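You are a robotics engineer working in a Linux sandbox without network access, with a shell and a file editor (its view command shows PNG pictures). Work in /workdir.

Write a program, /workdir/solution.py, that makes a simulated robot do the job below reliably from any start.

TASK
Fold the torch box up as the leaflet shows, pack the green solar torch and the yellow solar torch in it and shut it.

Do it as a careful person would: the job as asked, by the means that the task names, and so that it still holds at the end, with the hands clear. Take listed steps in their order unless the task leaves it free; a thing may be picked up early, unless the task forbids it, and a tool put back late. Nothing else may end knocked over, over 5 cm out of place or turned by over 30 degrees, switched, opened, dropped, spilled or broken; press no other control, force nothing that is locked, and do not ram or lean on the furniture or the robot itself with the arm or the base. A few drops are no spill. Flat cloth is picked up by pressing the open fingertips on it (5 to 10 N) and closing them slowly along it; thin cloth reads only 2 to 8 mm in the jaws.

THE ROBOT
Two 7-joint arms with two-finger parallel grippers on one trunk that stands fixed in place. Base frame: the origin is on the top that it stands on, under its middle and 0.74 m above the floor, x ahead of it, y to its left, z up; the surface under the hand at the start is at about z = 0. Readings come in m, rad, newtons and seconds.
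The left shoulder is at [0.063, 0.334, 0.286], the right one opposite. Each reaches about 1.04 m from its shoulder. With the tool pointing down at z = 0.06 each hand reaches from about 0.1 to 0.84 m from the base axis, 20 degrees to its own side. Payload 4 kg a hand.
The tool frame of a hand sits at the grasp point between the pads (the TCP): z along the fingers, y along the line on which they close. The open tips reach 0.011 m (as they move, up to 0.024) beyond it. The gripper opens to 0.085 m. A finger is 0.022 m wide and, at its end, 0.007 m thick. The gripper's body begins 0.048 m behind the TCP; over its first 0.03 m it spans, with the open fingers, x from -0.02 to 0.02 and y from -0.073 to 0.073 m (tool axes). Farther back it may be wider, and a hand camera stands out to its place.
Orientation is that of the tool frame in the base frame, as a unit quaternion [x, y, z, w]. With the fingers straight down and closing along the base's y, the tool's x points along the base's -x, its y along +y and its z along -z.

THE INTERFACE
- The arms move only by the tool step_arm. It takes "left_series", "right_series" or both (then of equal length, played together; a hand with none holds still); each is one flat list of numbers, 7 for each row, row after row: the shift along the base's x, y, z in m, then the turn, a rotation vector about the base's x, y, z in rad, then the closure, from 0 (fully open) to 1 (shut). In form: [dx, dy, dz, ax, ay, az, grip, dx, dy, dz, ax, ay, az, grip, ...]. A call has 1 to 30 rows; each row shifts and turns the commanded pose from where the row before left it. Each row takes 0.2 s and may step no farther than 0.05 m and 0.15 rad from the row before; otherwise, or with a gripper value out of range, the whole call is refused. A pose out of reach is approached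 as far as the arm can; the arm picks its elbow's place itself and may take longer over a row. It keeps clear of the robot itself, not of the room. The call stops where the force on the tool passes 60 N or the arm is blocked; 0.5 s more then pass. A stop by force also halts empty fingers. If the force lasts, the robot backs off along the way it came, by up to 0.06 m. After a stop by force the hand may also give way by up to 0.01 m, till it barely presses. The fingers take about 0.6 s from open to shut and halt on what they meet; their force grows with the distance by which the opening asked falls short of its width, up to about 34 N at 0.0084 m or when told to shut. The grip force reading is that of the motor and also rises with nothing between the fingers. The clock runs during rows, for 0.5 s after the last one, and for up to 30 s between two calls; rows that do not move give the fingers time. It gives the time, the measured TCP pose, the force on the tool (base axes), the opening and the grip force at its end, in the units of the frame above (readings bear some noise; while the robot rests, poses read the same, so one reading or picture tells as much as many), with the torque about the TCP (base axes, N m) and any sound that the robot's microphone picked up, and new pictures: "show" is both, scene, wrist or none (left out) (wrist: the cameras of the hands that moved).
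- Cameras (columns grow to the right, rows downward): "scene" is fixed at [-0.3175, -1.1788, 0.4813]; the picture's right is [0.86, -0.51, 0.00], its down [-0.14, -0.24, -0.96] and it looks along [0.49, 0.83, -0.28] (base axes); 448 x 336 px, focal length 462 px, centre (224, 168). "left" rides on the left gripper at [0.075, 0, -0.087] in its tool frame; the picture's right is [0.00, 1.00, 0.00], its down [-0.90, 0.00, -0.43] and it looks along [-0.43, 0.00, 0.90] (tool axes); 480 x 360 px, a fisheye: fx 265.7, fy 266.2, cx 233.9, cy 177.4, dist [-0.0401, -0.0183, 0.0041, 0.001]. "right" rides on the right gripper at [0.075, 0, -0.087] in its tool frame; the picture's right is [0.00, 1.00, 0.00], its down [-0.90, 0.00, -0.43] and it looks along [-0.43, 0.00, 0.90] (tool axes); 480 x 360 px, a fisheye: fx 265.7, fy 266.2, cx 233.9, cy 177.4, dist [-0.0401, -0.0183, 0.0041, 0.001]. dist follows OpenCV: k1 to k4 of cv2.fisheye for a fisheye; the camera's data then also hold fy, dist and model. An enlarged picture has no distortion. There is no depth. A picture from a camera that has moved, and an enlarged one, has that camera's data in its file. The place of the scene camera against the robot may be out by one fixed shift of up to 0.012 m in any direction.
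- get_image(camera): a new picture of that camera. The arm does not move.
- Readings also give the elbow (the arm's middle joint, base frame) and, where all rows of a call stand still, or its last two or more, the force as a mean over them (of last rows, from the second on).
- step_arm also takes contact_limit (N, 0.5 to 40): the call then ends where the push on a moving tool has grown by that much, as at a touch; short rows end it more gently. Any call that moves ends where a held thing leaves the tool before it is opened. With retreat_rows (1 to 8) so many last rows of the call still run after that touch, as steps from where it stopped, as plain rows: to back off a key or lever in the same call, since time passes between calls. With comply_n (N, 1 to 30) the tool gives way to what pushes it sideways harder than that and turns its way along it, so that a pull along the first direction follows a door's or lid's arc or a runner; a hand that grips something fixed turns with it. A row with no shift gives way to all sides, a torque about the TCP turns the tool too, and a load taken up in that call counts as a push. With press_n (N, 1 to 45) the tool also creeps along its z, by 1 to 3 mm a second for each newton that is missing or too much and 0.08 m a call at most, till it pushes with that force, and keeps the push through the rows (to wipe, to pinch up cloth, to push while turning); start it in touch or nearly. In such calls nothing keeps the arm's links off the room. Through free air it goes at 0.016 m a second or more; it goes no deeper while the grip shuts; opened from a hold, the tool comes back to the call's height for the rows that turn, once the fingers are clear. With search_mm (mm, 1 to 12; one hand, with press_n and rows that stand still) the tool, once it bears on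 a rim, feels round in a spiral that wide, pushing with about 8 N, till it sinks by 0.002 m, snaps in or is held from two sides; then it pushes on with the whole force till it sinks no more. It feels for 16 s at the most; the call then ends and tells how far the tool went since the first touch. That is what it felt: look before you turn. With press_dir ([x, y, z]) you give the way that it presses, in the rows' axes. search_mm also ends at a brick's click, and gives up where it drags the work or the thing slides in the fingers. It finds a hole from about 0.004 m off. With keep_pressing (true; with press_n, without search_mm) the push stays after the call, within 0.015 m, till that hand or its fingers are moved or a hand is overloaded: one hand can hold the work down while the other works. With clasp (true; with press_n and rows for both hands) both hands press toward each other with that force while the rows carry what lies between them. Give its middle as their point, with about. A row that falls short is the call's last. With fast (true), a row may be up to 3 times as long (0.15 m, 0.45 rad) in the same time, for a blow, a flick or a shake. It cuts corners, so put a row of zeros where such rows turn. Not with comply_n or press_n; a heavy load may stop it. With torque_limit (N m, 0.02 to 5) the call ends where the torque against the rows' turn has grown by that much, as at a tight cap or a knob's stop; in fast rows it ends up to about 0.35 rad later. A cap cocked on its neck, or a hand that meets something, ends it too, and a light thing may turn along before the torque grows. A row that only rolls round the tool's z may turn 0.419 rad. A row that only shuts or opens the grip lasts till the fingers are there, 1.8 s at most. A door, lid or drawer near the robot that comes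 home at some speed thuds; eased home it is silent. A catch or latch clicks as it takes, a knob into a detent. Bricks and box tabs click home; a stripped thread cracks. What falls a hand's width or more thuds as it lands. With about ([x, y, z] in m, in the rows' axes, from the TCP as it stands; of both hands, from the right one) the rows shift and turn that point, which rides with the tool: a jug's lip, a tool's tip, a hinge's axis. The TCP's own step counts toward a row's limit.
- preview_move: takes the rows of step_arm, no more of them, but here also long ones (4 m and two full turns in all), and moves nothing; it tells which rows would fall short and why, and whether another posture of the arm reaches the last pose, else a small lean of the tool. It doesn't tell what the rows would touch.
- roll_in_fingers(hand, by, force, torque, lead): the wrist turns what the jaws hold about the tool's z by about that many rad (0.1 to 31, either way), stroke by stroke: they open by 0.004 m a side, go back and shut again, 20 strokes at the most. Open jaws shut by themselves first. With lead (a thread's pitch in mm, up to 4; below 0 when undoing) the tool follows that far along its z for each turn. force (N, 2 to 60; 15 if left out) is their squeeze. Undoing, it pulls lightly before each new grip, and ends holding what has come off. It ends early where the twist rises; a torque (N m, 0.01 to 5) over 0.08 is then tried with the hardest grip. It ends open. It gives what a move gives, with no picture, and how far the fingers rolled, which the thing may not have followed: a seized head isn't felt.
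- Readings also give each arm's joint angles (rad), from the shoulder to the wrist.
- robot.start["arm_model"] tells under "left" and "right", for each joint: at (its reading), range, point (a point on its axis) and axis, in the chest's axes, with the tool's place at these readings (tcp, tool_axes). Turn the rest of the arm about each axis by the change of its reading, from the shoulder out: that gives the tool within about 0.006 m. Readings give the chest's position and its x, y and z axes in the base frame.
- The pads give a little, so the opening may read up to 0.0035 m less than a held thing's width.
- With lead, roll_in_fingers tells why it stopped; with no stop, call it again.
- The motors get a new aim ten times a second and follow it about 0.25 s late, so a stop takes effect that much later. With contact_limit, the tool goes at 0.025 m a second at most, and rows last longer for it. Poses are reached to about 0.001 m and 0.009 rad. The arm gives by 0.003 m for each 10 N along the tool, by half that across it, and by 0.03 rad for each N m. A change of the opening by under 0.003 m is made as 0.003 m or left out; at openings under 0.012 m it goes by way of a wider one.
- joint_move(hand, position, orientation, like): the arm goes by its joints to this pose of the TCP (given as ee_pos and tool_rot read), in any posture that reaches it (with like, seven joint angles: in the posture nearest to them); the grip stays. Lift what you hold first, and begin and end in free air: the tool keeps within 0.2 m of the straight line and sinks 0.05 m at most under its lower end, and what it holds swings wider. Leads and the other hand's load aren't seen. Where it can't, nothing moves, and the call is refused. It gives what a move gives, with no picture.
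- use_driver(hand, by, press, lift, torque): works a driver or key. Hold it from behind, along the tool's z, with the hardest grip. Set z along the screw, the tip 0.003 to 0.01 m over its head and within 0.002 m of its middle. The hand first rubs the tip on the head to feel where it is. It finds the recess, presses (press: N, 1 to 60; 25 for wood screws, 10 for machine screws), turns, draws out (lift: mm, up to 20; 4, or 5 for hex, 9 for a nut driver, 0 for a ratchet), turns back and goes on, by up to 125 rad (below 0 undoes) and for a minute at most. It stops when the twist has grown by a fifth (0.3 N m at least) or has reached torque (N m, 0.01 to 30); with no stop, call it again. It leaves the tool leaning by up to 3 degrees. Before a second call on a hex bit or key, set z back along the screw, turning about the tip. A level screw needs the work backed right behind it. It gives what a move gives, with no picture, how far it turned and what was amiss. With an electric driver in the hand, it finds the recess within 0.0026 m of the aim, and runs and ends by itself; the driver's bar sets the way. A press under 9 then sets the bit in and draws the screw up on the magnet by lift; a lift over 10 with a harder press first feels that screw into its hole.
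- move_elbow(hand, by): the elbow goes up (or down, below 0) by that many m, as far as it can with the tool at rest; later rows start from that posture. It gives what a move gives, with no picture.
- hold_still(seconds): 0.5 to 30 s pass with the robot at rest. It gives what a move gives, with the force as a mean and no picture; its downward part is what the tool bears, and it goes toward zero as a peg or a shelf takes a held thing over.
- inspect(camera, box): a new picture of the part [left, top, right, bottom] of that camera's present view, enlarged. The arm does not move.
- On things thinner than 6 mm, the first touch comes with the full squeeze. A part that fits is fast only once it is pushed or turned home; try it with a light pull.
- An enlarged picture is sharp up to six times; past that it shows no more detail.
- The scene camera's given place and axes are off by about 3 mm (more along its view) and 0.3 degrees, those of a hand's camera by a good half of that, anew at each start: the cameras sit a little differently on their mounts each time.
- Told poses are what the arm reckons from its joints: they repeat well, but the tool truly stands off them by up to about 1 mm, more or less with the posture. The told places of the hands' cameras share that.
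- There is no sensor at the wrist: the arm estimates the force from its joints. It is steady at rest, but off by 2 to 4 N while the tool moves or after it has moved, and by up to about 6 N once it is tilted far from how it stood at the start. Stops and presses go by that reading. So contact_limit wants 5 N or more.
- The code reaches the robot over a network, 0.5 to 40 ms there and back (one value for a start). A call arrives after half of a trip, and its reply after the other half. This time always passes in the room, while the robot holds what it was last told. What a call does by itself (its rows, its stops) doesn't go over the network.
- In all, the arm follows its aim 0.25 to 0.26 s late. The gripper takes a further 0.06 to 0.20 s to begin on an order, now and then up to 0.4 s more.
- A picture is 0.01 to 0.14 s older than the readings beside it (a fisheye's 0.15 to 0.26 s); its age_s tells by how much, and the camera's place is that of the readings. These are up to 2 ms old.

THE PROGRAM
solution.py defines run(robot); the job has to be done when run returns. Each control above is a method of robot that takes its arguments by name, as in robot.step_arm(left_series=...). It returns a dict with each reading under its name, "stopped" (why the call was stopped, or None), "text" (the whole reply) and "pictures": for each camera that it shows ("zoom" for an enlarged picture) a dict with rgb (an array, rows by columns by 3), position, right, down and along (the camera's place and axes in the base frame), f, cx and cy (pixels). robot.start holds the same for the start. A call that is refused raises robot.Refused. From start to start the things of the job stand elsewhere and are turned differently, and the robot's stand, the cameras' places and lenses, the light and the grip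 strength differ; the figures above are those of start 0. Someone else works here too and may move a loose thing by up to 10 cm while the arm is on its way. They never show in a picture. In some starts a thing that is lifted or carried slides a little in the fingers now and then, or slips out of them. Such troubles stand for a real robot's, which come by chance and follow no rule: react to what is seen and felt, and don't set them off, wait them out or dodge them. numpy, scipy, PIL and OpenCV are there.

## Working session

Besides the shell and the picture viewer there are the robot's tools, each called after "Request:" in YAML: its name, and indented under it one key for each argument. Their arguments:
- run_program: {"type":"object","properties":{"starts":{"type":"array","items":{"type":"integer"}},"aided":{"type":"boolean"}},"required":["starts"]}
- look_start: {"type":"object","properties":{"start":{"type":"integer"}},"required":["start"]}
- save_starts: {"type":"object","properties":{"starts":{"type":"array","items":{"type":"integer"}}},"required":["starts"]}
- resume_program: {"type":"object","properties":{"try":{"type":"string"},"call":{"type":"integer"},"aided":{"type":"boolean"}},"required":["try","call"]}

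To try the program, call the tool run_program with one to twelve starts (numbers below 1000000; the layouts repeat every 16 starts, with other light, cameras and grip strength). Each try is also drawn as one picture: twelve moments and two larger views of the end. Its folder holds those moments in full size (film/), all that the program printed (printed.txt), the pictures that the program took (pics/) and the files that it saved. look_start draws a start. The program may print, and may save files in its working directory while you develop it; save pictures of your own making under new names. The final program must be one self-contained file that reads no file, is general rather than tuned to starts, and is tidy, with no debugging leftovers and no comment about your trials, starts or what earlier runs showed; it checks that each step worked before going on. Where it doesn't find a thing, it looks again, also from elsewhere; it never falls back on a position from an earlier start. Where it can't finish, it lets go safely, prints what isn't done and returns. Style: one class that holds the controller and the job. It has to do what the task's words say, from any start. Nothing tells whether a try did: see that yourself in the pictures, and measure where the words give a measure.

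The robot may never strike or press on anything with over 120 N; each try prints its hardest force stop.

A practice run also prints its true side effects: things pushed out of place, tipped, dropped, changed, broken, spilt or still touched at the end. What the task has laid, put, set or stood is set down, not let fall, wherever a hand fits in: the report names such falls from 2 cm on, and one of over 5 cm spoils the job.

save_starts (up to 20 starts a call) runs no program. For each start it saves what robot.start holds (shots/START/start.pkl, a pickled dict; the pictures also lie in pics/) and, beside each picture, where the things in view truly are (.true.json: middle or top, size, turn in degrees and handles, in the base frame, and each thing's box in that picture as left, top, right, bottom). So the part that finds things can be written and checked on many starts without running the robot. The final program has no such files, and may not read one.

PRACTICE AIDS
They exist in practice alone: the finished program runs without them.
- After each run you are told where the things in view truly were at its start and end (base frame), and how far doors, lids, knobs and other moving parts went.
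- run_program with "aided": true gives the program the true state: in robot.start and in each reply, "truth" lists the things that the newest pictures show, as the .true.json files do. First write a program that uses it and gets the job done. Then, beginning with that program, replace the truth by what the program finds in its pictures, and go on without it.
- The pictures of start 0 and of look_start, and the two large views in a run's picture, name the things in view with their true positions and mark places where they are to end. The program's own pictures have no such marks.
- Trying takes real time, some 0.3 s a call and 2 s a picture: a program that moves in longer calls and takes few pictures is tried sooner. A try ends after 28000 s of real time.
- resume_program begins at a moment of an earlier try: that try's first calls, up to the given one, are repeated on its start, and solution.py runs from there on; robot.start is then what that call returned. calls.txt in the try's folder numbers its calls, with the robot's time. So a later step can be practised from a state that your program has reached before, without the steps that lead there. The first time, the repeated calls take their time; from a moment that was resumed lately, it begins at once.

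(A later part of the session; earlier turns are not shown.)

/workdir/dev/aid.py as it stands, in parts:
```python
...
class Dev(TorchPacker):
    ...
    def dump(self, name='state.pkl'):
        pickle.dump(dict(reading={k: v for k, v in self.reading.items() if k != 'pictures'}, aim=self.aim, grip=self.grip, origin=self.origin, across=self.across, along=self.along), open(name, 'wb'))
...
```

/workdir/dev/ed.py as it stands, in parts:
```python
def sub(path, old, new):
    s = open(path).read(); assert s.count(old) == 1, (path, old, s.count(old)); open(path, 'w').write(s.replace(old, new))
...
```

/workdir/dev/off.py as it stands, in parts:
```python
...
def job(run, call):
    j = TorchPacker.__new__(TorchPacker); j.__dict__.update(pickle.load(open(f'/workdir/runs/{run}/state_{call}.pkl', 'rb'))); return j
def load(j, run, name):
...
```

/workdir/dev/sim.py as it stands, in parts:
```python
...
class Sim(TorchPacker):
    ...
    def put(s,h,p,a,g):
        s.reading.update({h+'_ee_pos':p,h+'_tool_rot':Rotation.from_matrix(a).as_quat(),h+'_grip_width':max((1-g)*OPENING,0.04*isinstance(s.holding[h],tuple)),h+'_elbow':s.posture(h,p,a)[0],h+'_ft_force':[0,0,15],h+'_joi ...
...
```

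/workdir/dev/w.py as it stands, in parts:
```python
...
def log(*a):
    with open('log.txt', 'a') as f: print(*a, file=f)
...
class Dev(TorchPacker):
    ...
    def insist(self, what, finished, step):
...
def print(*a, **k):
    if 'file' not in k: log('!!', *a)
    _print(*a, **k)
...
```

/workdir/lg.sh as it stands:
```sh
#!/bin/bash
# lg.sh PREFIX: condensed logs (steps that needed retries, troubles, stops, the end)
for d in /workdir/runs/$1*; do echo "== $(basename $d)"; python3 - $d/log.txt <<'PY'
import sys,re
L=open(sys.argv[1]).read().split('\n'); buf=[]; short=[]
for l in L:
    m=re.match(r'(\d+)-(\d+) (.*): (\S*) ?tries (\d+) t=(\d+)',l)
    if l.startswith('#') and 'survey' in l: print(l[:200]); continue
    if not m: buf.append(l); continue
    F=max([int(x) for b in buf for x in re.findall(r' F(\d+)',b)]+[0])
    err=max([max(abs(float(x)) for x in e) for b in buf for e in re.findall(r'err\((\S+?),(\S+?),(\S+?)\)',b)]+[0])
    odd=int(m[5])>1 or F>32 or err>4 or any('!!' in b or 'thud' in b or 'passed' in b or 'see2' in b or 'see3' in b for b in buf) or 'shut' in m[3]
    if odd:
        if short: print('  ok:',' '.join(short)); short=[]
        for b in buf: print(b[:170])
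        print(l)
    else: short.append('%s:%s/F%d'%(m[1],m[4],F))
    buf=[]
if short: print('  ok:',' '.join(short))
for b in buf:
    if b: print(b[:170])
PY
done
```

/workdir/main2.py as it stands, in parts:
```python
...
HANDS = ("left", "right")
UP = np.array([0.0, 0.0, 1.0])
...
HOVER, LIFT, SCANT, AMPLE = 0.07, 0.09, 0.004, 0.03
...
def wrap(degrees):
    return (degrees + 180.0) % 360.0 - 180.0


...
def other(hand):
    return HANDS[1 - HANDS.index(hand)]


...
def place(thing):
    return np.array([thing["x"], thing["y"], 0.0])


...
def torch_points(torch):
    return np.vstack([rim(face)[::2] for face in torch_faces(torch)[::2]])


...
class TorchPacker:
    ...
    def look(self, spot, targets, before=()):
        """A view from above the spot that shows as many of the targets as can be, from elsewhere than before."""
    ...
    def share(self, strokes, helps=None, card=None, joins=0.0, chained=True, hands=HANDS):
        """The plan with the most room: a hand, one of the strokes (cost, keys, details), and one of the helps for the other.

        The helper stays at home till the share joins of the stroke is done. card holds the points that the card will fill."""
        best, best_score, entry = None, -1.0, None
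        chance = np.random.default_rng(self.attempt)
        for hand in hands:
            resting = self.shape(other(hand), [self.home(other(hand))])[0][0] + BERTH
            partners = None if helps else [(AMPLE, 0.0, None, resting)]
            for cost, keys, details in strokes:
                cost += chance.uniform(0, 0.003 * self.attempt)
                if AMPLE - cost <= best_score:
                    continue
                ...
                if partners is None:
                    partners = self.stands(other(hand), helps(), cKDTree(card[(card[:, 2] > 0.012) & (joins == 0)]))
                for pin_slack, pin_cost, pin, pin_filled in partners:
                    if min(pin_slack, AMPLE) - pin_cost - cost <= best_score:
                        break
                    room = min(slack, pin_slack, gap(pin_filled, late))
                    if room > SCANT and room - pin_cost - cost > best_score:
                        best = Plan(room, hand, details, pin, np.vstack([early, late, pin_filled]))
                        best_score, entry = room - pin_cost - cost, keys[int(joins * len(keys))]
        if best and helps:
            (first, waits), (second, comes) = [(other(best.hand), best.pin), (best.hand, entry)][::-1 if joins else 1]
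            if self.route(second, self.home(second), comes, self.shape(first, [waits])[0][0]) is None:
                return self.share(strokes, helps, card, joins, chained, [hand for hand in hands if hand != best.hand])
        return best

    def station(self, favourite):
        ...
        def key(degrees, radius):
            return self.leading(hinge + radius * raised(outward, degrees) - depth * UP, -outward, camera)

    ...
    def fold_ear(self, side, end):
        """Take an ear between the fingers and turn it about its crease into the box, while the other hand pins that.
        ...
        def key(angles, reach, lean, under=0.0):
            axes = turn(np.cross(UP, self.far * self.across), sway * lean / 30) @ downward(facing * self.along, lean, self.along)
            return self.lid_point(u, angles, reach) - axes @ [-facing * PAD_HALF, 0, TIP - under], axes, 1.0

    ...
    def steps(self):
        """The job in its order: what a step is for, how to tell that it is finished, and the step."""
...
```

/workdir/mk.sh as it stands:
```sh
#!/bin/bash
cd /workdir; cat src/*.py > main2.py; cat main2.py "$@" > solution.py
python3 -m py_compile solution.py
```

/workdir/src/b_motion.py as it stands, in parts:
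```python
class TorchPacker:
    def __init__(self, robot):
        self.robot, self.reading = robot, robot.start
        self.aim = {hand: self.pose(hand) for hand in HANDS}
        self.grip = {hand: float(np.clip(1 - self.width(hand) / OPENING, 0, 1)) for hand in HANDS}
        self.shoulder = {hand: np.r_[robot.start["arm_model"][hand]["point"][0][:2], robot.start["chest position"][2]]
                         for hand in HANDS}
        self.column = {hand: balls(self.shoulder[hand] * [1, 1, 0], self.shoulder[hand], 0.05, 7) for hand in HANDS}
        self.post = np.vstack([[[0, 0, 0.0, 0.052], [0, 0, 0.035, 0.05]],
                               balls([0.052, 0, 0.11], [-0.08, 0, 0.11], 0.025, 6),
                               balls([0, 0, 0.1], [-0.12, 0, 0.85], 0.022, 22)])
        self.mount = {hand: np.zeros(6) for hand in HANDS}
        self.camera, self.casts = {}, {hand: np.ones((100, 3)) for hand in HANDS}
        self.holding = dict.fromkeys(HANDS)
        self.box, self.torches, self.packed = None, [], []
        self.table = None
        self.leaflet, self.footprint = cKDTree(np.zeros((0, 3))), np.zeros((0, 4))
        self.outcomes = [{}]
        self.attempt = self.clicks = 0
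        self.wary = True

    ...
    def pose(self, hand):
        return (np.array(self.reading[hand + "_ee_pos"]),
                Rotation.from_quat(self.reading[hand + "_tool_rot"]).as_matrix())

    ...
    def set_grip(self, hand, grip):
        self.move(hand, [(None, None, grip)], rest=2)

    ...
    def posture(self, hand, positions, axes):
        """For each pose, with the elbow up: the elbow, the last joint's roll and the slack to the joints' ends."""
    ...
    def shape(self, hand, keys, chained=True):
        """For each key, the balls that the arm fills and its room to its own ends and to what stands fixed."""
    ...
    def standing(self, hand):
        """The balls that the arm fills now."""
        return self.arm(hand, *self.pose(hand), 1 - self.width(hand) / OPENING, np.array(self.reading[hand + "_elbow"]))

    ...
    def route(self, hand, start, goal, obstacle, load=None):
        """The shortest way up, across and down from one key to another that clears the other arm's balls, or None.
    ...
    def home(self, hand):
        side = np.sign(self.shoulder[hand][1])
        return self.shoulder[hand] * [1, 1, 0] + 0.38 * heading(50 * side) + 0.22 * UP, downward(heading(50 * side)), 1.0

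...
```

```bash
cd /workdir && ./lg.sh 128 | grep -v -e twist | cut -c1-200; echo; cat runs/128_start296/log.txt | cut -c1-220
```

```text
== 128_start288
#45 survey (0.175,-0.158,10.7)  table [ 0.293 -0.15   0.   ] torches [array([  0.264,   0.234, -22.5  ]), array([ 0.265, -0.458, 20.6  ])] leaflet [ 0.38   0.123  0.417 -0.295]
  ok: 6:/F0 45:r28/F15 97:r22/F22 182:l30/F6 211:r30/F14 277:r16/F12 313:l30/F9 345:r13/F25 387:l20/F4 412:l30/F15 450:l29/F16 481:r26/F21 549:r24/F4 597:/F3
  #654 see1 (0.251,-0.154,-0.3) bw=87/None lid=89/None flap=88/None rs=91/None ag 0.985 st 0.000 F3
626-654 shut the lid: r25 tries 1 t=1416
!! The box is folded, packed and shut.
== 128_start291
#45 survey (0.168,-0.127,4.5)  table [ 0.293 -0.047  0.   ] torches [array([ 0.232,  0.312, 10.5  ]), array([ 0.246, -0.357, 16.5  ])] leaflet [ 0.43   0.064  0.372 -0.352]
  ok: 6:/F0 45:r30/F21 114:r24/F19 197:l30/F9 228:r30/F8 283:r24/F10 317:l30/F9 351:r13/F21 394:l30/F3 417:l30/F12 452:l29/F13 480:r26/F24 547:r23/F3 589:/F4
  #647 see1 (0.247,-0.148,-0.1) bw=90/None lid=88/None flap=88/None ls=92/None ag 0.997 st 0.000 F4
618-647 shut the lid: r23 tries 1 t=1445
!! The box is folded, packed and shut.
== 128_start296
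#45 survey (-0.002,0.174,172.1)  table [-0.136  0.095  0.   ] torches [array([   0.043,   -0.222, -169.5  ]), array([  0.041,   0.489, 140.9  ])] leaflet [-0.248  0.019 -0.248  0.439]
  ok: 6:/F0
!! While trying to raise the left side: there is no place to lay a torch aside.
  #58 see1 (-0.001,0.175,172.1)  ag 0.975 st 0.000 F2
  #83 torches [array([   0.046,   -0.219, -169.9  ]), array([  0.043,   0.487, 139.5  ])] []
  #90 grasp left w=44.4 [ 0.057 -0.217  0.033] None
  #118 see1 (-0.001,0.175,172.1)  ag 0.973 st 0.000 F3
  #118 push left [ -0.001   0.175 172.099] -> [  0.066   0.135 173.464]
  #131 see1 (0.068,0.150,170.1)  ag 0.981 st 0.000 F6
  !! pushed [  0.068   0.15  170.072]
   [154] pry 0.8/-0.3 2.3 3.8 3.7
  #181 see1 (0.068,0.148,170.0) ls=93/None lfe=-30/None lbe=-33/None ag 0.990 st 0.000 F27
45-181 raise the left side: r28 tries 2 t=391
  ok: 181:l29/F21 244:l25/F14
  #346 see1 (0.164,-0.003,72.0) rs=91/None ag 0.972 st 0.000 F2
!! While trying to fold the right back ear in: there is no clear way for the left hand.
  #364 see1 (0.164,-0.003,72.0) rbe=-29/None ag 0.971 st 0.000 F3
  #386 torches [array([  0.162,   0.584, -90.   ]), array([  0.043,   0.488, 140.2  ])] []
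!! While trying to fold the right back ear in: there is no clear way for the left hand.
  #396 see1 (0.164,-0.003,72.0)  ag 0.971 st 0.000 F3
  #420 torches [array([  0.161,   0.584, -90.8  ]), array([  0.043,   0.487, 140.6  ])] []
!! While trying to fold the right back ear in: there is no clear way for the left hand.
  #432 see1 (0.164,-0.003,72.0)  ag 0.972 st 0.000 F3
  #456 torches [array([  0.162,   0.583, -90.   ]), array([  0.043,   0.488, 141.   ])] []
!! While trying to fold the right back ear in: there is no clear way for the left hand.
  #468 see1 (0.164,-0.003,72.0)  ag 0.970 st 0.000 F4
  #490 torches [array([  0.162,   0.584, -90.   ]), array([  0.043,   0.487, 140.6  ])] []
!! While trying to fold the right back ear in: there is no clear way for the left hand.
  #502 see1 (0.164,-0.003,72.0)  ag 0.971 st 0.000 F4
  #527 torches [array([  0.161,   0.584, -90.7  ]), array([  0.043,   0.487, 140.6  ])] []
!! While trying to fold the right back ear in: there is no clear way for the left hand.
  #537 see1 (0.164,-0.003,72.0)  ag 0.971 st 0.000 F4
  #562 torches [array([  0.161,   0.585, -90.8  ]), array([  0.043,   0.486, 141.   ])] []
!! While trying to fold the right back ear in: there is no clear way for the left hand.
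  #573 see1 (0.165,-0.003,72.1)  ag 0.971 st 0.000 F4
  #596 torches [array([  0.161,   0.584, -90.4  ]), array([  0.043,   0.487, 140.2  ])] []
!! While trying to fold the right back ear in: there is no clear way for the left hand.
332-596 fold the right back ear in: r26 tries 8 t=1220
!! Not done: the robot could not fold the right back ear in, and the steps after that are left.
== 128_start299
#45 survey (0.216,-0.153,158.6)  table [ 0.064 -0.206  0.   ] torches [array([   0.231,   -0.553, -169.5  ]), array([   0.178,    0.194, -158.7  ])] leaflet [-0.049 -0.487 -0.02  -0.068]
  ok: 6:/F0 45:r30/F21 88:l17/F20 123:r30/F10 165:l22/F6 224:l30/F12 268:r30/F8 301:l25/F28 344:r30/F6 361:r30/F12 398:r28/F12 434:l30/F22 526:l19/F4 580:/F4
  #645 see1 (0.244,0.148,-179.4) fw=91/None bw=87/None lid=90/None flap=88/None ag 0.989 st 0.000 F6
607-645 shut the lid: l19 tries 1 t=1414
!! The box is folded, packed and shut.
== 128_start302
#45 survey (0.096,-0.157,-0.2)  table [ 0.288 -0.05   0.   ] torches [array([ 0.233,  0.355, 16.5  ]), array([  0.267,  -0.431, -34.5  ])] leaflet [ 0.41   0.187  0.352 -0.229]
  ok: 6:/F0 45:l30/F24 119:r22/F23 212:l30/F13 244:r29/F13 297:r21/F11 336:l21/F14 396:r18/F19 454:l26/F6 480:l30/F18 511:l30/F16 544:r28/F17 607:r25/F5 646:/F5
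  #705 see1 (0.228,-0.151,-0.8) bw=87/None lid=88/None flap=88/None ag 0.989 st 0.000 F3
673-705 shut the lid: r29 tries 1 t=1557
!! The box is folded, packed and shut.
== 128_start309
#45 survey (0.208,-0.146,167.7)  table [ 0.012 -0.152  0.   ] torches [array([   0.12 ,   -0.578, -150.8  ]), array([   0.182,    0.189, -151.5  ])] leaflet [-0.104 -0.319 -0.074  0.1  ]
  ok: 6:/F0 45:r30/F18 119:l16/F22 154:r30/F12 196:l22/F13 262:l30/F6 307:r30/F10
   [363] pry 3.6/-1.7 2.9 4.3 0.1
  #386 see1 (0.285,-0.058,179.9)  ag 0.982 st 0.000 F24
   [414] pry 2.5/-1.6 2.3 3.8 -0.6
   [423] heard: click, click
  #432 see1 (0.285,-0.058,180.0) fw=90/None wt=90/None iw=90/None ag 0.982 st 0.000 F22
342-432 roll the front wall into its slots: l25 tries 2 t=888
  ok: 432:r30/F5 461:r30/F13 495:r30/F14 524:l29/F22 616:l18/F5 661:/F6
  #728 see1 (0.243,0.149,-178.7) bw=87/None lid=88/None flap=88/None ag 0.986 st 0.000 F6
688-728 shut the lid: l22 tries 1 t=1544
!! The box is folded, packed and shut.

#45 survey (-0.002,0.174,172.1)  table [-0.136  0.095  0.   ] torches [array([   0.043,   -0.222, -169.5  ]), array([  0.041,   0.489, 140.9  ])] leaflet [-0.248  0.019 -0.248  0.439]
6-45 find the blank and the torches:  tries 1 t=79
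!! While trying to raise the left side: there is no place to lay a torch aside.
  #58 see1 (-0.001,0.175,172.1)  ag 0.975 st 0.000 F2
  #83 torches [array([   0.046,   -0.219, -169.9  ]), array([  0.043,   0.487, 139.5  ])] []
  #90 grasp left w=44.4 [ 0.057 -0.217  0.033] None
  #118 see1 (-0.001,0.175,172.1)  ag 0.973 st 0.000 F3
  #118 push left [ -0.001   0.175 172.099] -> [  0.066   0.135 173.464]
   [120] twisted left [0.333, -0.808, -1.11] -> [0.834, -0.031, -1.396] [-0.106  0.174  0.183]
  #131 see1 (0.068,0.150,170.1)  ag 0.981 st 0.000 F6
  !! pushed [  0.068   0.15  170.072]
   [154] pry 0.8/-0.3 2.3 3.8 3.7
   [169] twisted left [1.197, -0.047, 1.525] -> [1.197, -0.047, 1.525] [0.316 0.392 0.17 ]
  #181 see1 (0.068,0.148,170.0) ls=93/None lfe=-30/None lbe=-33/None ag 0.990 st 0.000 F27
45-181 raise the left side: r28 tries 2 t=391
  #205 see1 (0.165,-0.060,72.0)  ag 0.973 st 0.000 F3
   [231] pry 1.1/-0.5 2.4 3.9 3.5
  #244 see1 (0.165,-0.062,71.7) rs=91/None rfe=-30/None rbe=-29/None ag 0.983 st 0.000 F21
181-244 raise the right side: l29 tries 1 t=517
  #270 see1 (0.164,0.001,108.2) rs=93/None rbe=-31/None ag 0.973 st 0.000 F3
  #332 see1 (0.163,0.001,108.1) rfe=-28/None ls=90/None lbe=87/None ag 0.975 st 0.000 F14
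244-332 fold the left back ear in: l25 tries 1 t=702
  #346 see1 (0.164,-0.003,72.0) rs=91/None ag 0.972 st 0.000 F2
!! While trying to fold the right back ear in: there is no clear way for the left hand.
  #364 see1 (0.164,-0.003,72.0) rbe=-29/None ag 0.971 st 0.000 F3
  #386 torches [array([  0.162,   0.584, -90.   ]), array([  0.043,   0.488, 140.2  ])] []
!! While trying to fold the right back ear in: there is no clear way for the left hand.
  #396 see1 (0.164,-0.003,72.0)  ag 0.971 st 0.000 F3
  #420 torches [array([  0.161,   0.584, -90.8  ]), array([  0.043,   0.487, 140.6  ])] []
!! While trying to fold the right back ear in: there is no clear way for the left hand.
  #432 see1 (0.164,-0.003,72.0)  ag 0.972 st 0.000 F3
  #456 torches [array([  0.162,   0.583, -90.   ]), array([  0.043,   0.488, 141.   ])] []
!! While trying to fold the right back ear in: there is no clear way for the left hand.
  #468 see1 (0.164,-0.003,72.0)  ag 0.970 st 0.000 F4
   [488] twisted left [-0.241, -0.035, -1.246] -> [-0.241, -0.035, -1.246] [0.176 0.035 0.288]
   [488] twisted left [-0.241, -0.035, -1.246] -> [-0.241, -0.035, -1.246] [0.176 0.035 0.288]
  #490 torches [array([  0.162,   0.584, -90.   ]), array([  0.043,   0.487, 140.6  ])] []
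!! While trying to fold the right back ear in: there is no clear way for the left hand.
  #502 see1 (0.164,-0.003,72.0)  ag 0.971 st 0.000 F4
  #527 torches [array([  0.161,   0.584, -90.7  ]), array([  0.043,   0.487, 140.6  ])] []
!! While trying to fold the right back ear in: there is no clear way for the left hand.
  #537 see1 (0.164,-0.003,72.0)  ag 0.971 st 0.000 F4
  #562 torches [array([  0.161,   0.585, -90.8  ]), array([  0.043,   0.486, 141.   ])] []
!! While trying to fold the right back ear in: there is no clear way for the left hand.
  #573 see1 (0.165,-0.003,72.1)  ag 0.971 st 0.000 F4
  #596 torches [array([  0.161,   0.584, -90.4  ]), array([  0.043,   0.487, 140.2  ])] []
!! While trying to fold the right back ear in: there is no clear way for the left hand.
332-596 fold the right back ear in: r26 tries 8 t=1220
!! Not done: the robot could not fold the right back ear in, and the steps after that are left.
```

View /workdir/runs/128_start296/film.png

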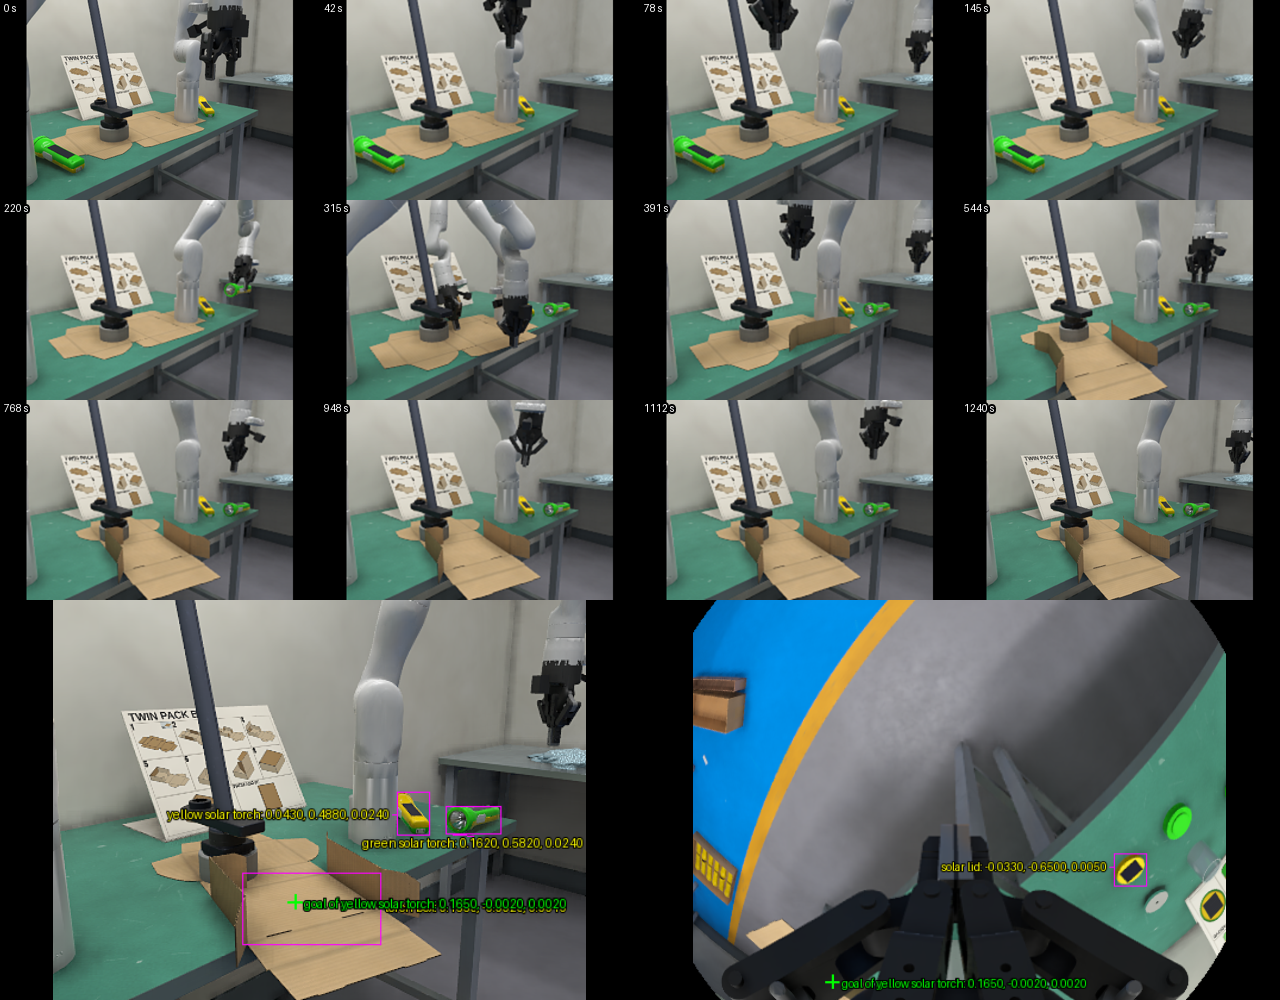

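```bash
cd /workdir && cat dev/sim.py; cat res.sh; cat dev/ed.py; ls runs/128_start296; cat dev/rnd.py | head -60
```

```text
"""kinematic dry run of the whole job: python3 dev/sim.py 0 1 2 ..."""
import pickle, sys, time
sys.path.insert(0,'/workdir')
import main2 as M
from main2 import *
np.set_printoptions(precision=3, suppress=True, linewidth=200)
M.settle=lambda views,kind,shape,starts,*a: dict(starts[0])
M.fit_torch=lambda v,t:dict(t); M.slide_in_fingers=lambda *a:np.zeros(3); M.has_moved=lambda *a:False; M.agreement=lambda *a:(1,1e5); M.overlap=M.strays=lambda *a:0; M.fit_card=lambda v,b,*a:(b,None)
W=pickle.load(open('/workdir/dev/worlds.pkl','rb'))
class Sim(TorchPacker):
    verbose=0
    def __init__(s,n,change=None):
        class R: start=pickle.load(open(f'/workdir/shots/{n}/start.pkl','rb'))
        super().__init__(R); s.reading=dict(s.reading); w=pickle.loads(pickle.dumps(W[n])); s.log=[]; s.t=0; s.low=1; s.n=n
        for h in HANDS:
            p=R.start['pictures'][h]; pos,ax=s.pose(h)
            s.camera[h]=dict(position=(p['position']-pos)@ax,axes=ax.T@np.column_stack([p['right'],p['down'],p['along']]),centre=np.array([p['cx'],p['cy']]),focal=np.array([p['f'],p['fy']]),dist=list(p['dist']))
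            s.put(h,*s.home(h)); s.aim[h]=s.pose(h); s.grip[h]=1.0
        s.box,s.torches=w['box'],w['torches']
        tab={0:(0.293,-0.15),3:(0.293,-0.05),14:(0.293,-0.05),7:(-0.04,-0.2),4:(0.013,0.145),1:(0.012,-0.2),5:(0.013,-0.15),2:(0.013,-0.2),6:(0.013,-0.15),8:(-0.14,0.094)}.get(n,(0.06,-0.2))
        s.table=dict(x=tab[0],y=tab[1],yaw=0)
        s.set_leaflet(w['leaflet'] or (dict(x=-0.176,y=0.094,yaw=90) if n==8 else dict(x=s.table['x']-0.1,y=s.table['y']-0.06,yaw=90)))
        if change: change(s)
    def set_leaflet(s,l):
        f=leaflet_faces(l); s.leaflet=cKDTree(covering(f,12)); s.footprint=specks(f[0][::2]*[1,1,0])
    def put(s,h,p,a,g):
        s.reading.update({h+'_ee_pos':p,h+'_tool_rot':Rotation.from_matrix(a).as_quat(),h+'_grip_width':max((1-g)*OPENING,0.04*isinstance(s.holding[h],tuple)),h+'_elbow':s.posture(h,p,a)[0],h+'_ft_force':[0,0,15],h+'_joint angles':[0]*7})
    def call(s,name,**a):
        if name=='step_arm':
            for h in HANDS:
                for r in np.reshape(a.get(h+'_series',[]),(-1,7)):
                    assert np.linalg.norm(r[:3])<=0.05 and np.linalg.norm(r[3:6])<=0.15
                    p,ax=s.pose(h); k=(p+r[:3],Rotation.from_rotvec(r[3:6]).as_matrix()@ax,r[6]); s.put(h,*k); s.t+=0.2
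                    f,sl=s.shape(h,[k]); s.low=min(s.low,sl[0],gap(f[0],s.standing(other(h))))
            s.t+=0.5
        return dict(stopped=None,text='')
    def view(s,h): return dict(hand=h,axes=s.pose(h)[1]@s.camera[h]['axes'])
    def see_torches(s): pass
    def pin(s,plan,*a): h=other(plan.hand); s.approach(h,plan.pin,1.0); s.ease(h,plan.pin[:2])
    def pry_up(s,h,approach,lift,release,bite):
        s.travel(h,approach[0][0]+0.01*UP,*approach[0][1:]); s.move(h,approach+lift+release); return np.zeros(3)
    def push(s,k,h,p): super().push(k,h,p); s.log.append('PUSH'+h[0]+'(%.3f,%.3f,%.0f)'%(s.box['x'],s.box['y'],wrap(s.box['yaw'])))
    def drag(s,k,h,*a): super().drag(k,h,*a); s.log.append('DRAG'+h[0]+'(%.3f,%.3f,%.0f)'%(s.box['x'],s.box['y'],wrap(s.box['yaw'])))
    def carry(s,t,plan,fl): super().carry(t,plan,fl); s.log.append('%s%s(%.2f,%.2f)%d/%d:%.0f'%('PACK' if fl else 'PARK',plan.hand[0],t['x'],t['y'],*plan.stroke[0][1:],plan.room*1000))
    def prepare(s,*a,**k):
        p=super().prepare(*a,**k); s.log.append('%s%.0f'%(p.hand[0].upper(),p.room*1000)); return p
    def go(s):
        t=time.time()
        try:
            for st in list(s.steps())[1:]:
                t0=time.time(); s.low=1
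                st[2]()
                if not st[1]() and ('side' in st[0] or 'pack' in st[0]): st[2]()
                if s.verbose: print(st[0],s.log,'%.0fs'%(time.time()-t0),flush=True); s.log=[]
                if s.low<0.003: s.log.append('LOW%.0f'%(s.low*1000))
                if time.time()-t0>15: s.log.append('[%.0fs]'%(time.time()-t0))
        except Trouble as e: s.log.append('TROUBLE %s: %s'%(st[0],e))
        print(s.n,' '.join(s.log),'| sim %.0f s cpu %.0f s'%(s.t,time.time()-t),flush=True)
if __name__=='__main__':
    Sim.verbose='v' in sys.argv
    for n in sys.argv[1:]:
        if n!='v': Sim(int(n)).go()
#!/bin/bash
# res.sh RUN CALL [extra.py]: build a solution that resumes from the saved state
python3 -c "
import base64;print('STATE = %r'%base64.b64encode(open('/workdir/runs/$1/state_$2.pkl','rb').read()).decode())" > /tmp/state.py
/workdir/mk.sh dev/w.py /tmp/state.py "${@:3}"
def sub(path, old, new):
    s = open(path).read(); assert s.count(old) == 1, (path, old, s.count(old)); open(path, 'w').write(s.replace(old, new))
def cut(path, a, b, new=''):
    s = open(path).read(); i = s.index(a); j = s.index(b, i); open(path, 'w').write(s[:i] + new + s[j:])
A, B, C, D, E = (f'/workdir/src/{n}.py' for n in ('a_head', 'b_motion', 'c_look', 'd_plan', 'e_steps'))
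calls.txt
film
film.png
log.txt
pics
printed.txt
solution.py
state_181.pkl
state_244.pkl
state_332.pkl
state_45.pkl
state_6.pkl
"""kinematic dry runs on synthetic layouts: python3 dev/rnd.py FIRST LAST"""
exec(open('/workdir/dev/sim.py').read().split("if __name__")[0])
def world(seed):
    r=np.random.default_rng(seed); U=r.uniform
    while True:
        s=-1 if r.random()<0.25 else 1
        t=np.array([r.choice([0.293,0.293,0.243,0.193]) if s<0 else r.choice([0.06,0.06,0.06,0.01,0.01,-0.04,-0.09,-0.14]), r.choice(np.arange(-0.2,0.21,0.05))])
        def put(x,y,yaw): return dict(x=t[0]+s*x,y=t[1]+s*y,yaw=wrap(yaw+(180 if s<0 else 0)))
        box=put(U(0.09,0.21),U(0,0.115),180+U(-21,21)); tor=[put(U(0.1,0.24),U(-0.44,-0.32),180+U(-33,33)),put(U(0.06,0.23),U(0.3,0.42),180+U(-33,33))]
        lf=put(U(-0.125,-0.035),U(-0.1,0.08),90+U(-14,14))
        bases=np.array([[0,0,0,0.052],[0.063,0.334,0,0.05],[0.063,-0.334,0,0.05]])
        if min(gap(specks(p*[1,1,0]),bases) for p in [covering(card_faces(box)[:1]),*map(torch_points,tor),covering(leaflet_faces(lf))])<0.025: continue
        if seed>=140 and min(np.hypot(t['x']-b[0],t['y']-b[1]) for t in tor for b in bases)<0.15: continue
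        if cKDTree(covering(leaflet_faces(lf))*[1,1,0]).query(covering(card_faces(box)))[0].min()<0.005: continue
        return dict(x=t[0],y=t[1],yaw=0),box,tor,lf
def build(seed):
    j=Sim(0); j.n=seed; j.table,j.box,j.torches,lf=world(seed); j.set_leaflet(lf)
    j.log.append('T(%.2f,%.2f) B(%.3f,%.3f,%.0f) L%.2f'%(j.table['x'],j.table['y'],*pose_of(j.box),lf['x'])+''.join(' t(%.2f,%.2f)'%(t['x'],t['y']) for t in j.torches)+' ||'); return j
if __name__=='__main__':
    seeds=range(int(sys.argv[1]),int(sys.argv[2])) if len(sys.argv)==3 and sys.argv[1]!='s' else map(int,sys.argv[2:])
    for seed in seeds: build(seed).go()
```

```bash
cd /workdir && export OMP_NUM_THREADS=1 OPENBLAS_NUM_THREADS=1 && cat > dev/fromstate.py <<'E'
"""dry run from a saved state: load(RUN, CALL)"""
exec(open('/workdir/dev/sim.py').read().split("if __name__")[0])
def load(run, call, **box):
    st = pickle.load(open(f'/workdir/runs/{run}/state_{call}.pkl', 'rb'))
    j = Sim(0)
    for k in ('box', 'torches', 'packed', 'table', 'leaflet', 'footprint', 'shoulder', 'column'): setattr(j, k, st[k])
    j.box.update(box)
    for h in HANDS: j.put(h, *j.home(h)); j.aim[h] = j.pose(h)
    return j
E
cat > /tmp/t.py <<'E'
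exec(open('/workdir/dev/fromstate.py').read())
j = load('128_start296', 332, x=0.164, y=-0.003, yaw=72.0)
print(j.box)
pin = j.pin
def p(plan, *a):
    print('hand', plan.hand, 'room', plan.room, 'pin', plan.pin[0], plan.pin[1][:, 2], plan.pin[1][:, 0])
    h = other(plan.hand); k = (plan.pin[0] + HOVER * UP, plan.pin[1], 1.0)
    print('slack', j.shape(h, [k, plan.pin], chained=False)[1], j.posture(h, k[0], k[1]))
    print('route', j.route(h, j.home(h), k, j.standing(plan.hand)) is not None)
    pin(plan, *a)
j.pin = p
for j.attempt in range(3):
    try: j.fold_ear(1, 1)
    except Trouble as e: print(e)
E
time python3 /tmp/t.py
```

```text
{'x': 0.164, 'y': -0.003, 'yaw': 72.0, 'floor': 0, 'left side': np.float64(90.00170554479953), 'left front ear': np.float64(-28.693981460933955), 'left back ear': np.float64(87.21), 'right side': np.float64(92.5322128357641), 'right front ear': np.float64(-28.364565108291263), 'right back ear': np.float64(-30.551534190854262)}
hand right room 0.025910940822371577 pin [-0.112  0.087  0.027] [ 0.402 -0.131 -0.906] [-0.309 -0.951 -0.   ]
slack [0.026 0.026] (array([-0.111,  0.213,  0.652]), np.float64(0.6559349996224081), np.float64(0.025910940822371577))
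route False
there is no clear way for the left hand
hand right room 0.025910940822371577 pin [-0.112  0.087  0.027] [ 0.402 -0.131 -0.906] [-0.309 -0.951 -0.   ]
slack [0.026 0.026] (array([-0.111,  0.213,  0.652]), np.float64(0.6559349996224081), np.float64(0.025910940822371577))
route False
there is no clear way for the left hand
hand right room 0.025910940822371577 pin [-0.112  0.087  0.027] [ 0.402 -0.131 -0.906] [-0.309 -0.951 -0.   ]
slack [0.026 0.026] (array([-0.111,  0.213,  0.652]), np.float64(0.6559349996224081), np.float64(0.025910940822371577))
route False
there is no clear way for the left hand
real	0m18.315s
user	0m17.944s
sys	0m0.176s
```

```bash
cd /workdir && export OMP_NUM_THREADS=1 OPENBLAS_NUM_THREADS=1 && PYTHONPATH=dev python3 - <<'E'
from ed import *
sub(D, '''        if best and helps:
            (first, waits), (second, comes) = [(other(best.hand), best.pin), (best.hand, entry)][::-1 if joins else 1]
            if self.route(second, self.home(second), comes, self.shape(first, [waits])[0][0]) is None:
                return self.share(strokes, helps, card, joins, chained, [hand for hand in hands if hand != best.hand])
        return best
''', '''        if not best:
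            return None
        hand, helper = best.hand, other(best.hand)
        if helps and not self.reaches(helper, best.pin, entry if joins else self.home(hand)):
            elsewhere = [option for option in helps() if np.linalg.norm(option[1][0] - best.pin[0]) > 0.05]
            return self.share(strokes, lambda: elsewhere, card, joins, chained, hands)
        if not self.reaches(hand, start, best.pin if helps and not joins else self.home(helper)):
            return self.share(strokes, helps, card, joins, chained, [helper] if helper in hands else [])
        return best

    def reaches(self, hand, key, other_key):
        """Whether there is a way from home to over a key while the other hand stands at its own."""
        goal = key[0] + HOVER * UP, *key[1:]
        return self.route(hand, self.home(hand), goal, self.shape(other(hand), [other_key])[0][0]) is not None
''')
sub(D, "best, best_score, entry = None, -1.0, None", "best, best_score, start, entry = None, -1.0, None, None")
sub(D, "best_score, entry = room - pin_cost - cost, keys[int(joins * len(keys))]", "best_score, start, entry = room - pin_cost - cost, keys[0], keys[int(joins * len(keys))]")
E
./mk.sh; time python3 /tmp/t.py
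cat > dev/noisy.py <<'E'
"""dry runs with noisy poses and the real retry loop: python3 dev/noisy.py LAYOUT SEED..."""
exec(open('/workdir/dev/sim.py').read().split("if __name__")[0])
class Noisy(Sim):
    def jiggle(s, t, d, a):
        t.update(x=t['x'] + s.r.normal(0, d), y=t['y'] + s.r.normal(0, d), yaw=wrap(t['yaw'] + s.r.normal(0, a)))
    def see_box(s, *a):
        if s.outcomes != [{}] or s.slid: s.jiggle(s.box, *(s.slid or (0.0008, 0.25)))
        s.slid = None
        return super().see_box(*a)
    def drag(s, *a): s.slid = (0.0015, 0.5); super().drag(*a)
    def push(s, *a): s.slid = (0.008, 2); super().push(*a)
    def see_torches(s):
        for t in s.torches: s.look(place(t), torch_points(t)); s.jiggle(t, 0.0007, 0.5)
    def lock_tabs(s, h): s.clicks = 2; s.set_grip(h, 0.7)
    def unwind(s, h): s.put(h, *s.home(h)); s.aim[h] = s.pose(h); s.grip[h] = 1.0; s.log.append('UNWIND')
    def go(s, seed):
        s.r = np.random.default_rng(seed); s.slid = None; t = time.time()
        s.jiggle(s.box, 0.0015, 0.4); s.jiggle(s.table, 0.003, 0.1)
        for tor in s.torches: s.jiggle(tor, 0.002, 1)
        M.print = lambda text: s.log.append('<%s>' % text[16:])
        try:
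            for st in list(s.steps())[1:]:
                t0 = time.time(); s.low = 1
                pickle.dump({k: getattr(s, k) for k in ('box', 'torches', 'packed', 'table', 'leaflet', 'footprint', 'shoulder', 'column')}, open('/tmp/noisy_%s_%s.pkl' % (s.n, seed), 'wb'))
                s.insist(*st)
                if s.low < 0.003: s.log.append('LOW%.0f' % (s.low * 1000))
                if time.time() - t0 > 40: s.log.append('[%.0fs]' % (time.time() - t0))
            ok = 'OK'
        except Trouble as e: ok = 'FAIL %s' % e
        import re as _re
        text = ' '.join(s.log)
        if ok == 'OK' and '<' not in text: text = _re.sub(r'\(\S+?\)\S*', '', text)
        print(s.n, seed, ok, text, '| sim %.0f cpu %.0f' % (s.t, time.time() - t), flush=True)
if __name__ == '__main__':
    for n in sys.argv[1].split(','):
        for seed in sys.argv[2:]: Noisy(int(n)).go(int(seed))
E
(timeout 520 python3 dev/noisy.py 8 1 2 3 4 5 6 > /tmp/n1.txt 2>&1 &) ; timeout 500 python3 dev/noisy.py 8 7 8 9 10 11 12 > /tmp/n2.txt 2>&1; cat /tmp/n1.txt /tmp/n2.txt | cut -c1-900
```

```text
{'x': 0.164, 'y': -0.003, 'yaw': 72.0, 'floor': 0, 'left side': np.float64(90.00170554479953), 'left front ear': np.float64(-28.693981460933955), 'left back ear': np.float64(87.21), 'right side': np.float64(92.5322128357641), 'right front ear': np.float64(-28.364565108291263), 'right back ear': np.float64(-30.551534190854262)}
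hand right room 0.022097905259567174 pin [-0.017  0.119  0.028] [ 0.402 -0.131 -0.906] [-0.862  0.28  -0.423]
slack [0.036 0.022] (array([-0.062,  0.227,  0.675]), np.float64(-1.0165273801691292), np.float64(0.03607754612203564))
route True
hand right room 0.03 pin [-0.093  0.136  0.029] [ 0.377  0.192 -0.906] [ 0.892 -0.339  0.299]
slack [0.041 0.041] (array([-0.093,  0.186,  0.65 ]), np.float64(2.0724182654344463), np.float64(0.04134224692065738))
route True
hand right room 0.03 pin [-0.093  0.136  0.029] [ 0.377  0.192 -0.906] [ 0.892 -0.339  0.299]
slack [0.041 0.041] (array([-0.093,  0.186,  0.65 ]), np.float64(2.0724182654344463), np.float64(0.04134224692065738))
route True
8 1 OK PARKl PUSHr PUSHr PUSHl R18 DRAGr R10 L15 PARKl DRAGl DRAGl R25 LOW2 [50s] DRAGr R21 R23 LOW2 L20 DRAGr R30 DRAGl L20 R22 L29 L30 DRAGl L28 PACKl PACKl L28 | sim 1015 cpu 188
8 2 OK PARKl PUSHr PUSHl PUSHl R21 PARKl DRAGr R10 LOW2 [41s] L18 DRAGl DRAGl R24 DRAGr R20 R24 LOW3 L18 DRAGl DRAGl DRAGl R30 DRAGl R28 [40s] L12 DRAGl DRAGl L21 L30 DRAGl L29 PACKl PACKl L29 | sim 1114 cpu 264
8 7 OK PARKl PUSHr PUSHl R21 PARKl DRAGr DRAGl L30 LOW3 DRAGl DRAGl L25 DRAGl DRAGl R25 DRAGr R22 R23 LOW1 L18 DRAGr R30 DRAGl L21 R19 L29 L30 DRAGl L28 PACKl PACKl L28 | sim 1150 cpu 217
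8 8 OK PARKl PUSHr PUSHl R17 PARKl DRAGr DRAGl L30 LOW2 DRAGl DRAGl L24 DRAGr DRAGr R24 DRAGr R21 R21 LOW2 L20 DRAGr R30 DRAGl L27 DRAGl R22 L29 L30 DRAGl L26 PACKl PACKl L26 | sim 1193 cpu 212
real	0m22.784s
user	0m22.633s
sys	0m0.092s
```

```bash
cd /workdir && export OMP_NUM_THREADS=1 OPENBLAS_NUM_THREADS=1
(python3 dev/noisy.py 8 3 4 5 6 9 10 11 12 > /tmp/n1.txt 2>&1 &) ; python3 dev/noisy.py 0,1,2,3,4,5,6,7,9,10,11,12,13,14,15 1 2 > /tmp/n2.txt 2>&1; cat /tmp/n1.txt /tmp/n2.txt | cut -c1-700
```

```text
Still running in the background as job /tmp/bash_jobs.1000/bf3b0717a564 (pid 15729).
```

```bash
cat /tmp/n1.txt /tmp/n2.txt | cut -c1-600
```

```text
8 3 OK PARKl PUSHr PUSHr PUSHl R12 PARKl DRAGr DRAGl L30 LOW1 DRAGl DRAGl L24 [40s] DRAGl DRAGl R25 DRAGr R22 R24 LOW2 L17 DRAGr R30 DRAGl L18 R21 L28 L30 DRAGl L27 PACKl PACKl L27 | sim 1166 cpu 217
8 4 OK PARKl PUSHr PUSHr PUSHl R18 LOW-2 PARKl DRAGr DRAGl L30 LOW2 DRAGl DRAGl L25 DRAGr DRAGr R25 DRAGr R17 R30 DRAGl R18 DRAGl R30 DRAGl L28 R20 L29 L30 DRAGl L28 PACKl PACKl L28 | sim 1189 cpu 178
8 5 FAIL the robot could not raise the left side PARKl(0.08,0.62)30/0:30 PUSHr(0.017,0.226,-179) PUSHl(0.003,0.220,175) PUSHr(0.013,0.243,179) PUSHr(0.017,0.237,-178) PUSHl(0.020,0.239,175) PUSHr(0.018,0.225,178) PUSHr(0.015,0.240,-179) PUSHl(0.012,0.226,176) <raise the left side: the box does not stay where it is put.> PUSHr(-0.004,0.223,178) PUSHr(0.003,0.238,177) PUSHr(0.006,0.240,-178) PUSHl(-0.004,0.241,176) PUSHr(-0.007,0.229,-177) PUSHl(-0.002,0.243,-180) PUSHr(0.008,0.254,-177) PUSHl(0.007,0.260,178) <raise the left side: the box does not stay where it is put.> PUSHr(0.015,0.276,-179) 
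8 6 OK PARKl PUSHr PUSHr PUSHl PUSHl R12 DRAGr R11 L19 PARKl DRAGl DRAGl R26 LOW1 [45s] DRAGr R22 R23 L20 DRAGr R30 DRAGl L30 DRAGl R19 L27 L30 DRAGl L29 PACKl PACKl L29 | sim 1058 cpu 173
8 9 OK PARKl PUSHr PUSHl R12 PARKl DRAGr DRAGr DRAGl DRAGl DRAGl L30 LOW1 DRAGl DRAGl L25 DRAGl DRAGl R24 DRAGr R16 R30 DRAGr R18 DRAGl R30 DRAGl L26 R17 L29 L30 DRAGl L27 PACKl PACKl L27 | sim 1215 cpu 193
8 10 OK PARKl(0.08,0.62)30/0:30 PUSHr(0.022,0.214,179) PUSHr(0.019,0.231,178) PUSHr(0.025,0.248,178) PUSHl(0.015,0.237,176) PUSHr(0.014,0.216,179) PUSHr(0.029,0.239,-177) PUSHl(0.073,0.232,-175) PUSHl(0.073,0.253,-174) <raise the left side: the box does not stay where it is put.> R9 LOW-1 [49s] DRAGr(0.167,0.120,131) R13 L19 PARKl(-0.10,0.56)-30/0:4 DRAGr(0.149,0.142,-26) DRAGr(0.164,-0.060,48) R24 LOW0 DRAGr(0.166,0.148,47) R20 R19 L20 DRAGr(0.168,-0.145,24) R30 DRAGl(0.156,-0.145,-12) L30 DRAGl(0.138,-0.147,-12) R19 L23 L30 DRAGl(0.127,-0.145,-48) L25 PACKl(0.11,-0.16)0/0:30 PACKl(0.16,-0.12
0 1 OK R29 PARKl DRAGl R23 L29 DRAGr R30 R23 L30 DRAGr R18 L22 L30 L30 DRAGl R25 L30 R23 PACKl PACKr R23 | sim 736 cpu 56
0 2 OK R29 PARKl DRAGl R22 L29 DRAGr R30 R20 L30 DRAGr R18 L22 L30 L30 DRAGl R25 L30 R24 PACKl PACKr R24 | sim 753 cpu 49
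1 1 OK PARKr R30 DRAGl L27 R30 L13 L30 R21 L23 R29 R23 R30 DRAGr L27 L30 L24 PACKr PACKr L24 | sim 736 cpu 36
1 2 OK PARKr R30 DRAGl L26 R30 L13 L30 R21 L23 R29 R21 R30 DRAGr L30 L30 L21 PACKr PACKr L21 | sim 743 cpu 42
2 1 OK PARKr R30 PARKr DRAGl L27 R30 L13 L30 R21 L23 R29 R23 R30 DRAGr L27 L30 L24 PACKr PACKr L24 | sim 770 cpu 55
2 2 OK PARKr R30 PARKr DRAGl L26 R30 L13 L30 R21 L23 R29 R21 R30 DRAGr L30 L30 L21 PACKr PACKr L21 | sim 777 cpu 54
3 1 OK PARKr R30 PARKl DRAGl R24 L30 DRAGl R30 R30 L30 DRAGl R23 L30 L30 L30 DRAGl R30 L30 R23 PACKl PACKr R23 | sim 765 cpu 57
3 2 OK PARKr R30 PARKl DRAGl R23 L30 DRAGl R30 R30 L30 DRAGl R23 L29 L30 L30 DRAGl R25 L30 R24 PACKl PACKr R24 | sim 765 cpu 56
4 1 OK L16 PARKl DRAGr L27 R30 L13 L30 R21 L23 R29 R23 R30 DRAGr L27 L30 L24 PACKl PACKl L24 | sim 711 cpu 30
4 2 OK L15 PARKl DRAGr L26 R30 L13 L30 R21 L23 R29 R21 R30 DRAGr L30 L30 L21 PACKl PACKl L21 | sim 717 cpu 33
5 1 OK PARKr R30 L19 DRAGl R30 L12 L30 R19 PARKr L23 R29 R22 R30 DRAGr L27 L30 L24 PACKr PACKr L24 | sim 760 cpu 47
5 2 OK PARKr R30 L19 DRAGl R30 DRAGl L21 L30 R30 L23 R30 R30 R30 PARKr DRAGr L27 L30 L24 PACKr PACKr L24 | sim 776 cpu 46
6 1 OK PARKr R30 DRAGl L27 R30 L13 L30 R21 L23 R29 R23 R30 DRAGr L27 L30 L24 PACKr PACKr L24 | sim 742 cpu 37
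6 2 OK PARKr R30 DRAGl L26 R30 L13 L30 R21 L23 R29 R21 R30 DRAGr L30 L30 L21 PACKr PACKr L21 | sim 749 cpu 45
7 1 OK L26 DRAGl L21 R30 DRAGl L30 L30 R30 DRAGl L20 R30 R30 R30 DRAGr L26 L30 L22 PACKr PACKr L22 | sim 764 cpu 35
7 2 OK L27 DRAGl L20 R30 DRAGl L30 L30 R30 DRAGl L21 R30 R30 R30 DRAGr L29 L30 L22 PACKr PACKr L22 | sim 768 cpu 45
9 1 OK PARKr R30 L27 R30 DRAGl L22 L30 R30 L23 R30 R30 R30 DRAGr L27 L30 L24 PACKr PACKr L24 | sim 738 cpu 34
9 2 OK PARKr R30 L26 R30 DRAGl L21 L30 R30 L23 R30 R30 R30 DRAGr L30 L30 L21 PACKr PACKr L21 | sim 757 cpu 34
10 1 OK PARKr R30 L19 PARKr DRAGl R30 L12 L30 R19 L23 R29 R30 R30 DRAGr L27 L30 L24 PACKr PACKr L24 | sim 771 cpu 48
10 2 OK PARKr R30 L19 PARKr DRAGl R30 DRAGl L20 L30 R30 L23 R30 R30 R30 DRAGr L27 L30 L24 PACKr PACKr L24 | sim 796 cpu 52
11 1 OK R30 L21 DRAGl R30 L12 L30 R19 L23 R29 R30 R30 PARKr DRAGr L27 L30 L24 PACKr PACKr L24 | sim 730 cpu 36
11 2 OK R30 L21 DRAGl R30 DRAGl L20 L30 R30 L23 R30 R30 R30 PARKr DRAGr L27 L30 L24 PACKr PACKr L24 | sim 759 cpu 38
12 1 OK L30 L19 R30 DRAGl L22 L30 R30 PARKr L23 R30 R30 R30 DRAGr L27 L30 L24 PACKr PACKr L24 | sim 739 cpu 28
12 2 OK L30 L21 R29 DRAGl L21 L30 R30 PARKr L23 R30 R30 R30 DRAGr L30 L30 L21 PACKr PACKr L21 | sim 741 cpu 27
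13 1 OK PARKr R30 L29 PARKr DRAGl R30 L12 L30 R19 L23 R29 R30 R30 DRAGr L27 L30 L24 PACKr PACKr L24 | sim 770 cpu 36
13 2 OK PARKr R30 L29 PARKr DRAGl R30 DRAGl L20 L30 R30 L23 R30 R30 R30 DRAGr L27 L30 L24 PACKr PACKr L24 | sim 793 cpu 42
14 1 OK PARKr L27 PARKl DRAGl R22 L30 DRAGl R17 R29 DRAGl L26 DRAGl R23 L25 L30 L30 DRAGl R24 L23 R26 PACKl PACKr R26 | sim 795 cpu 65
```

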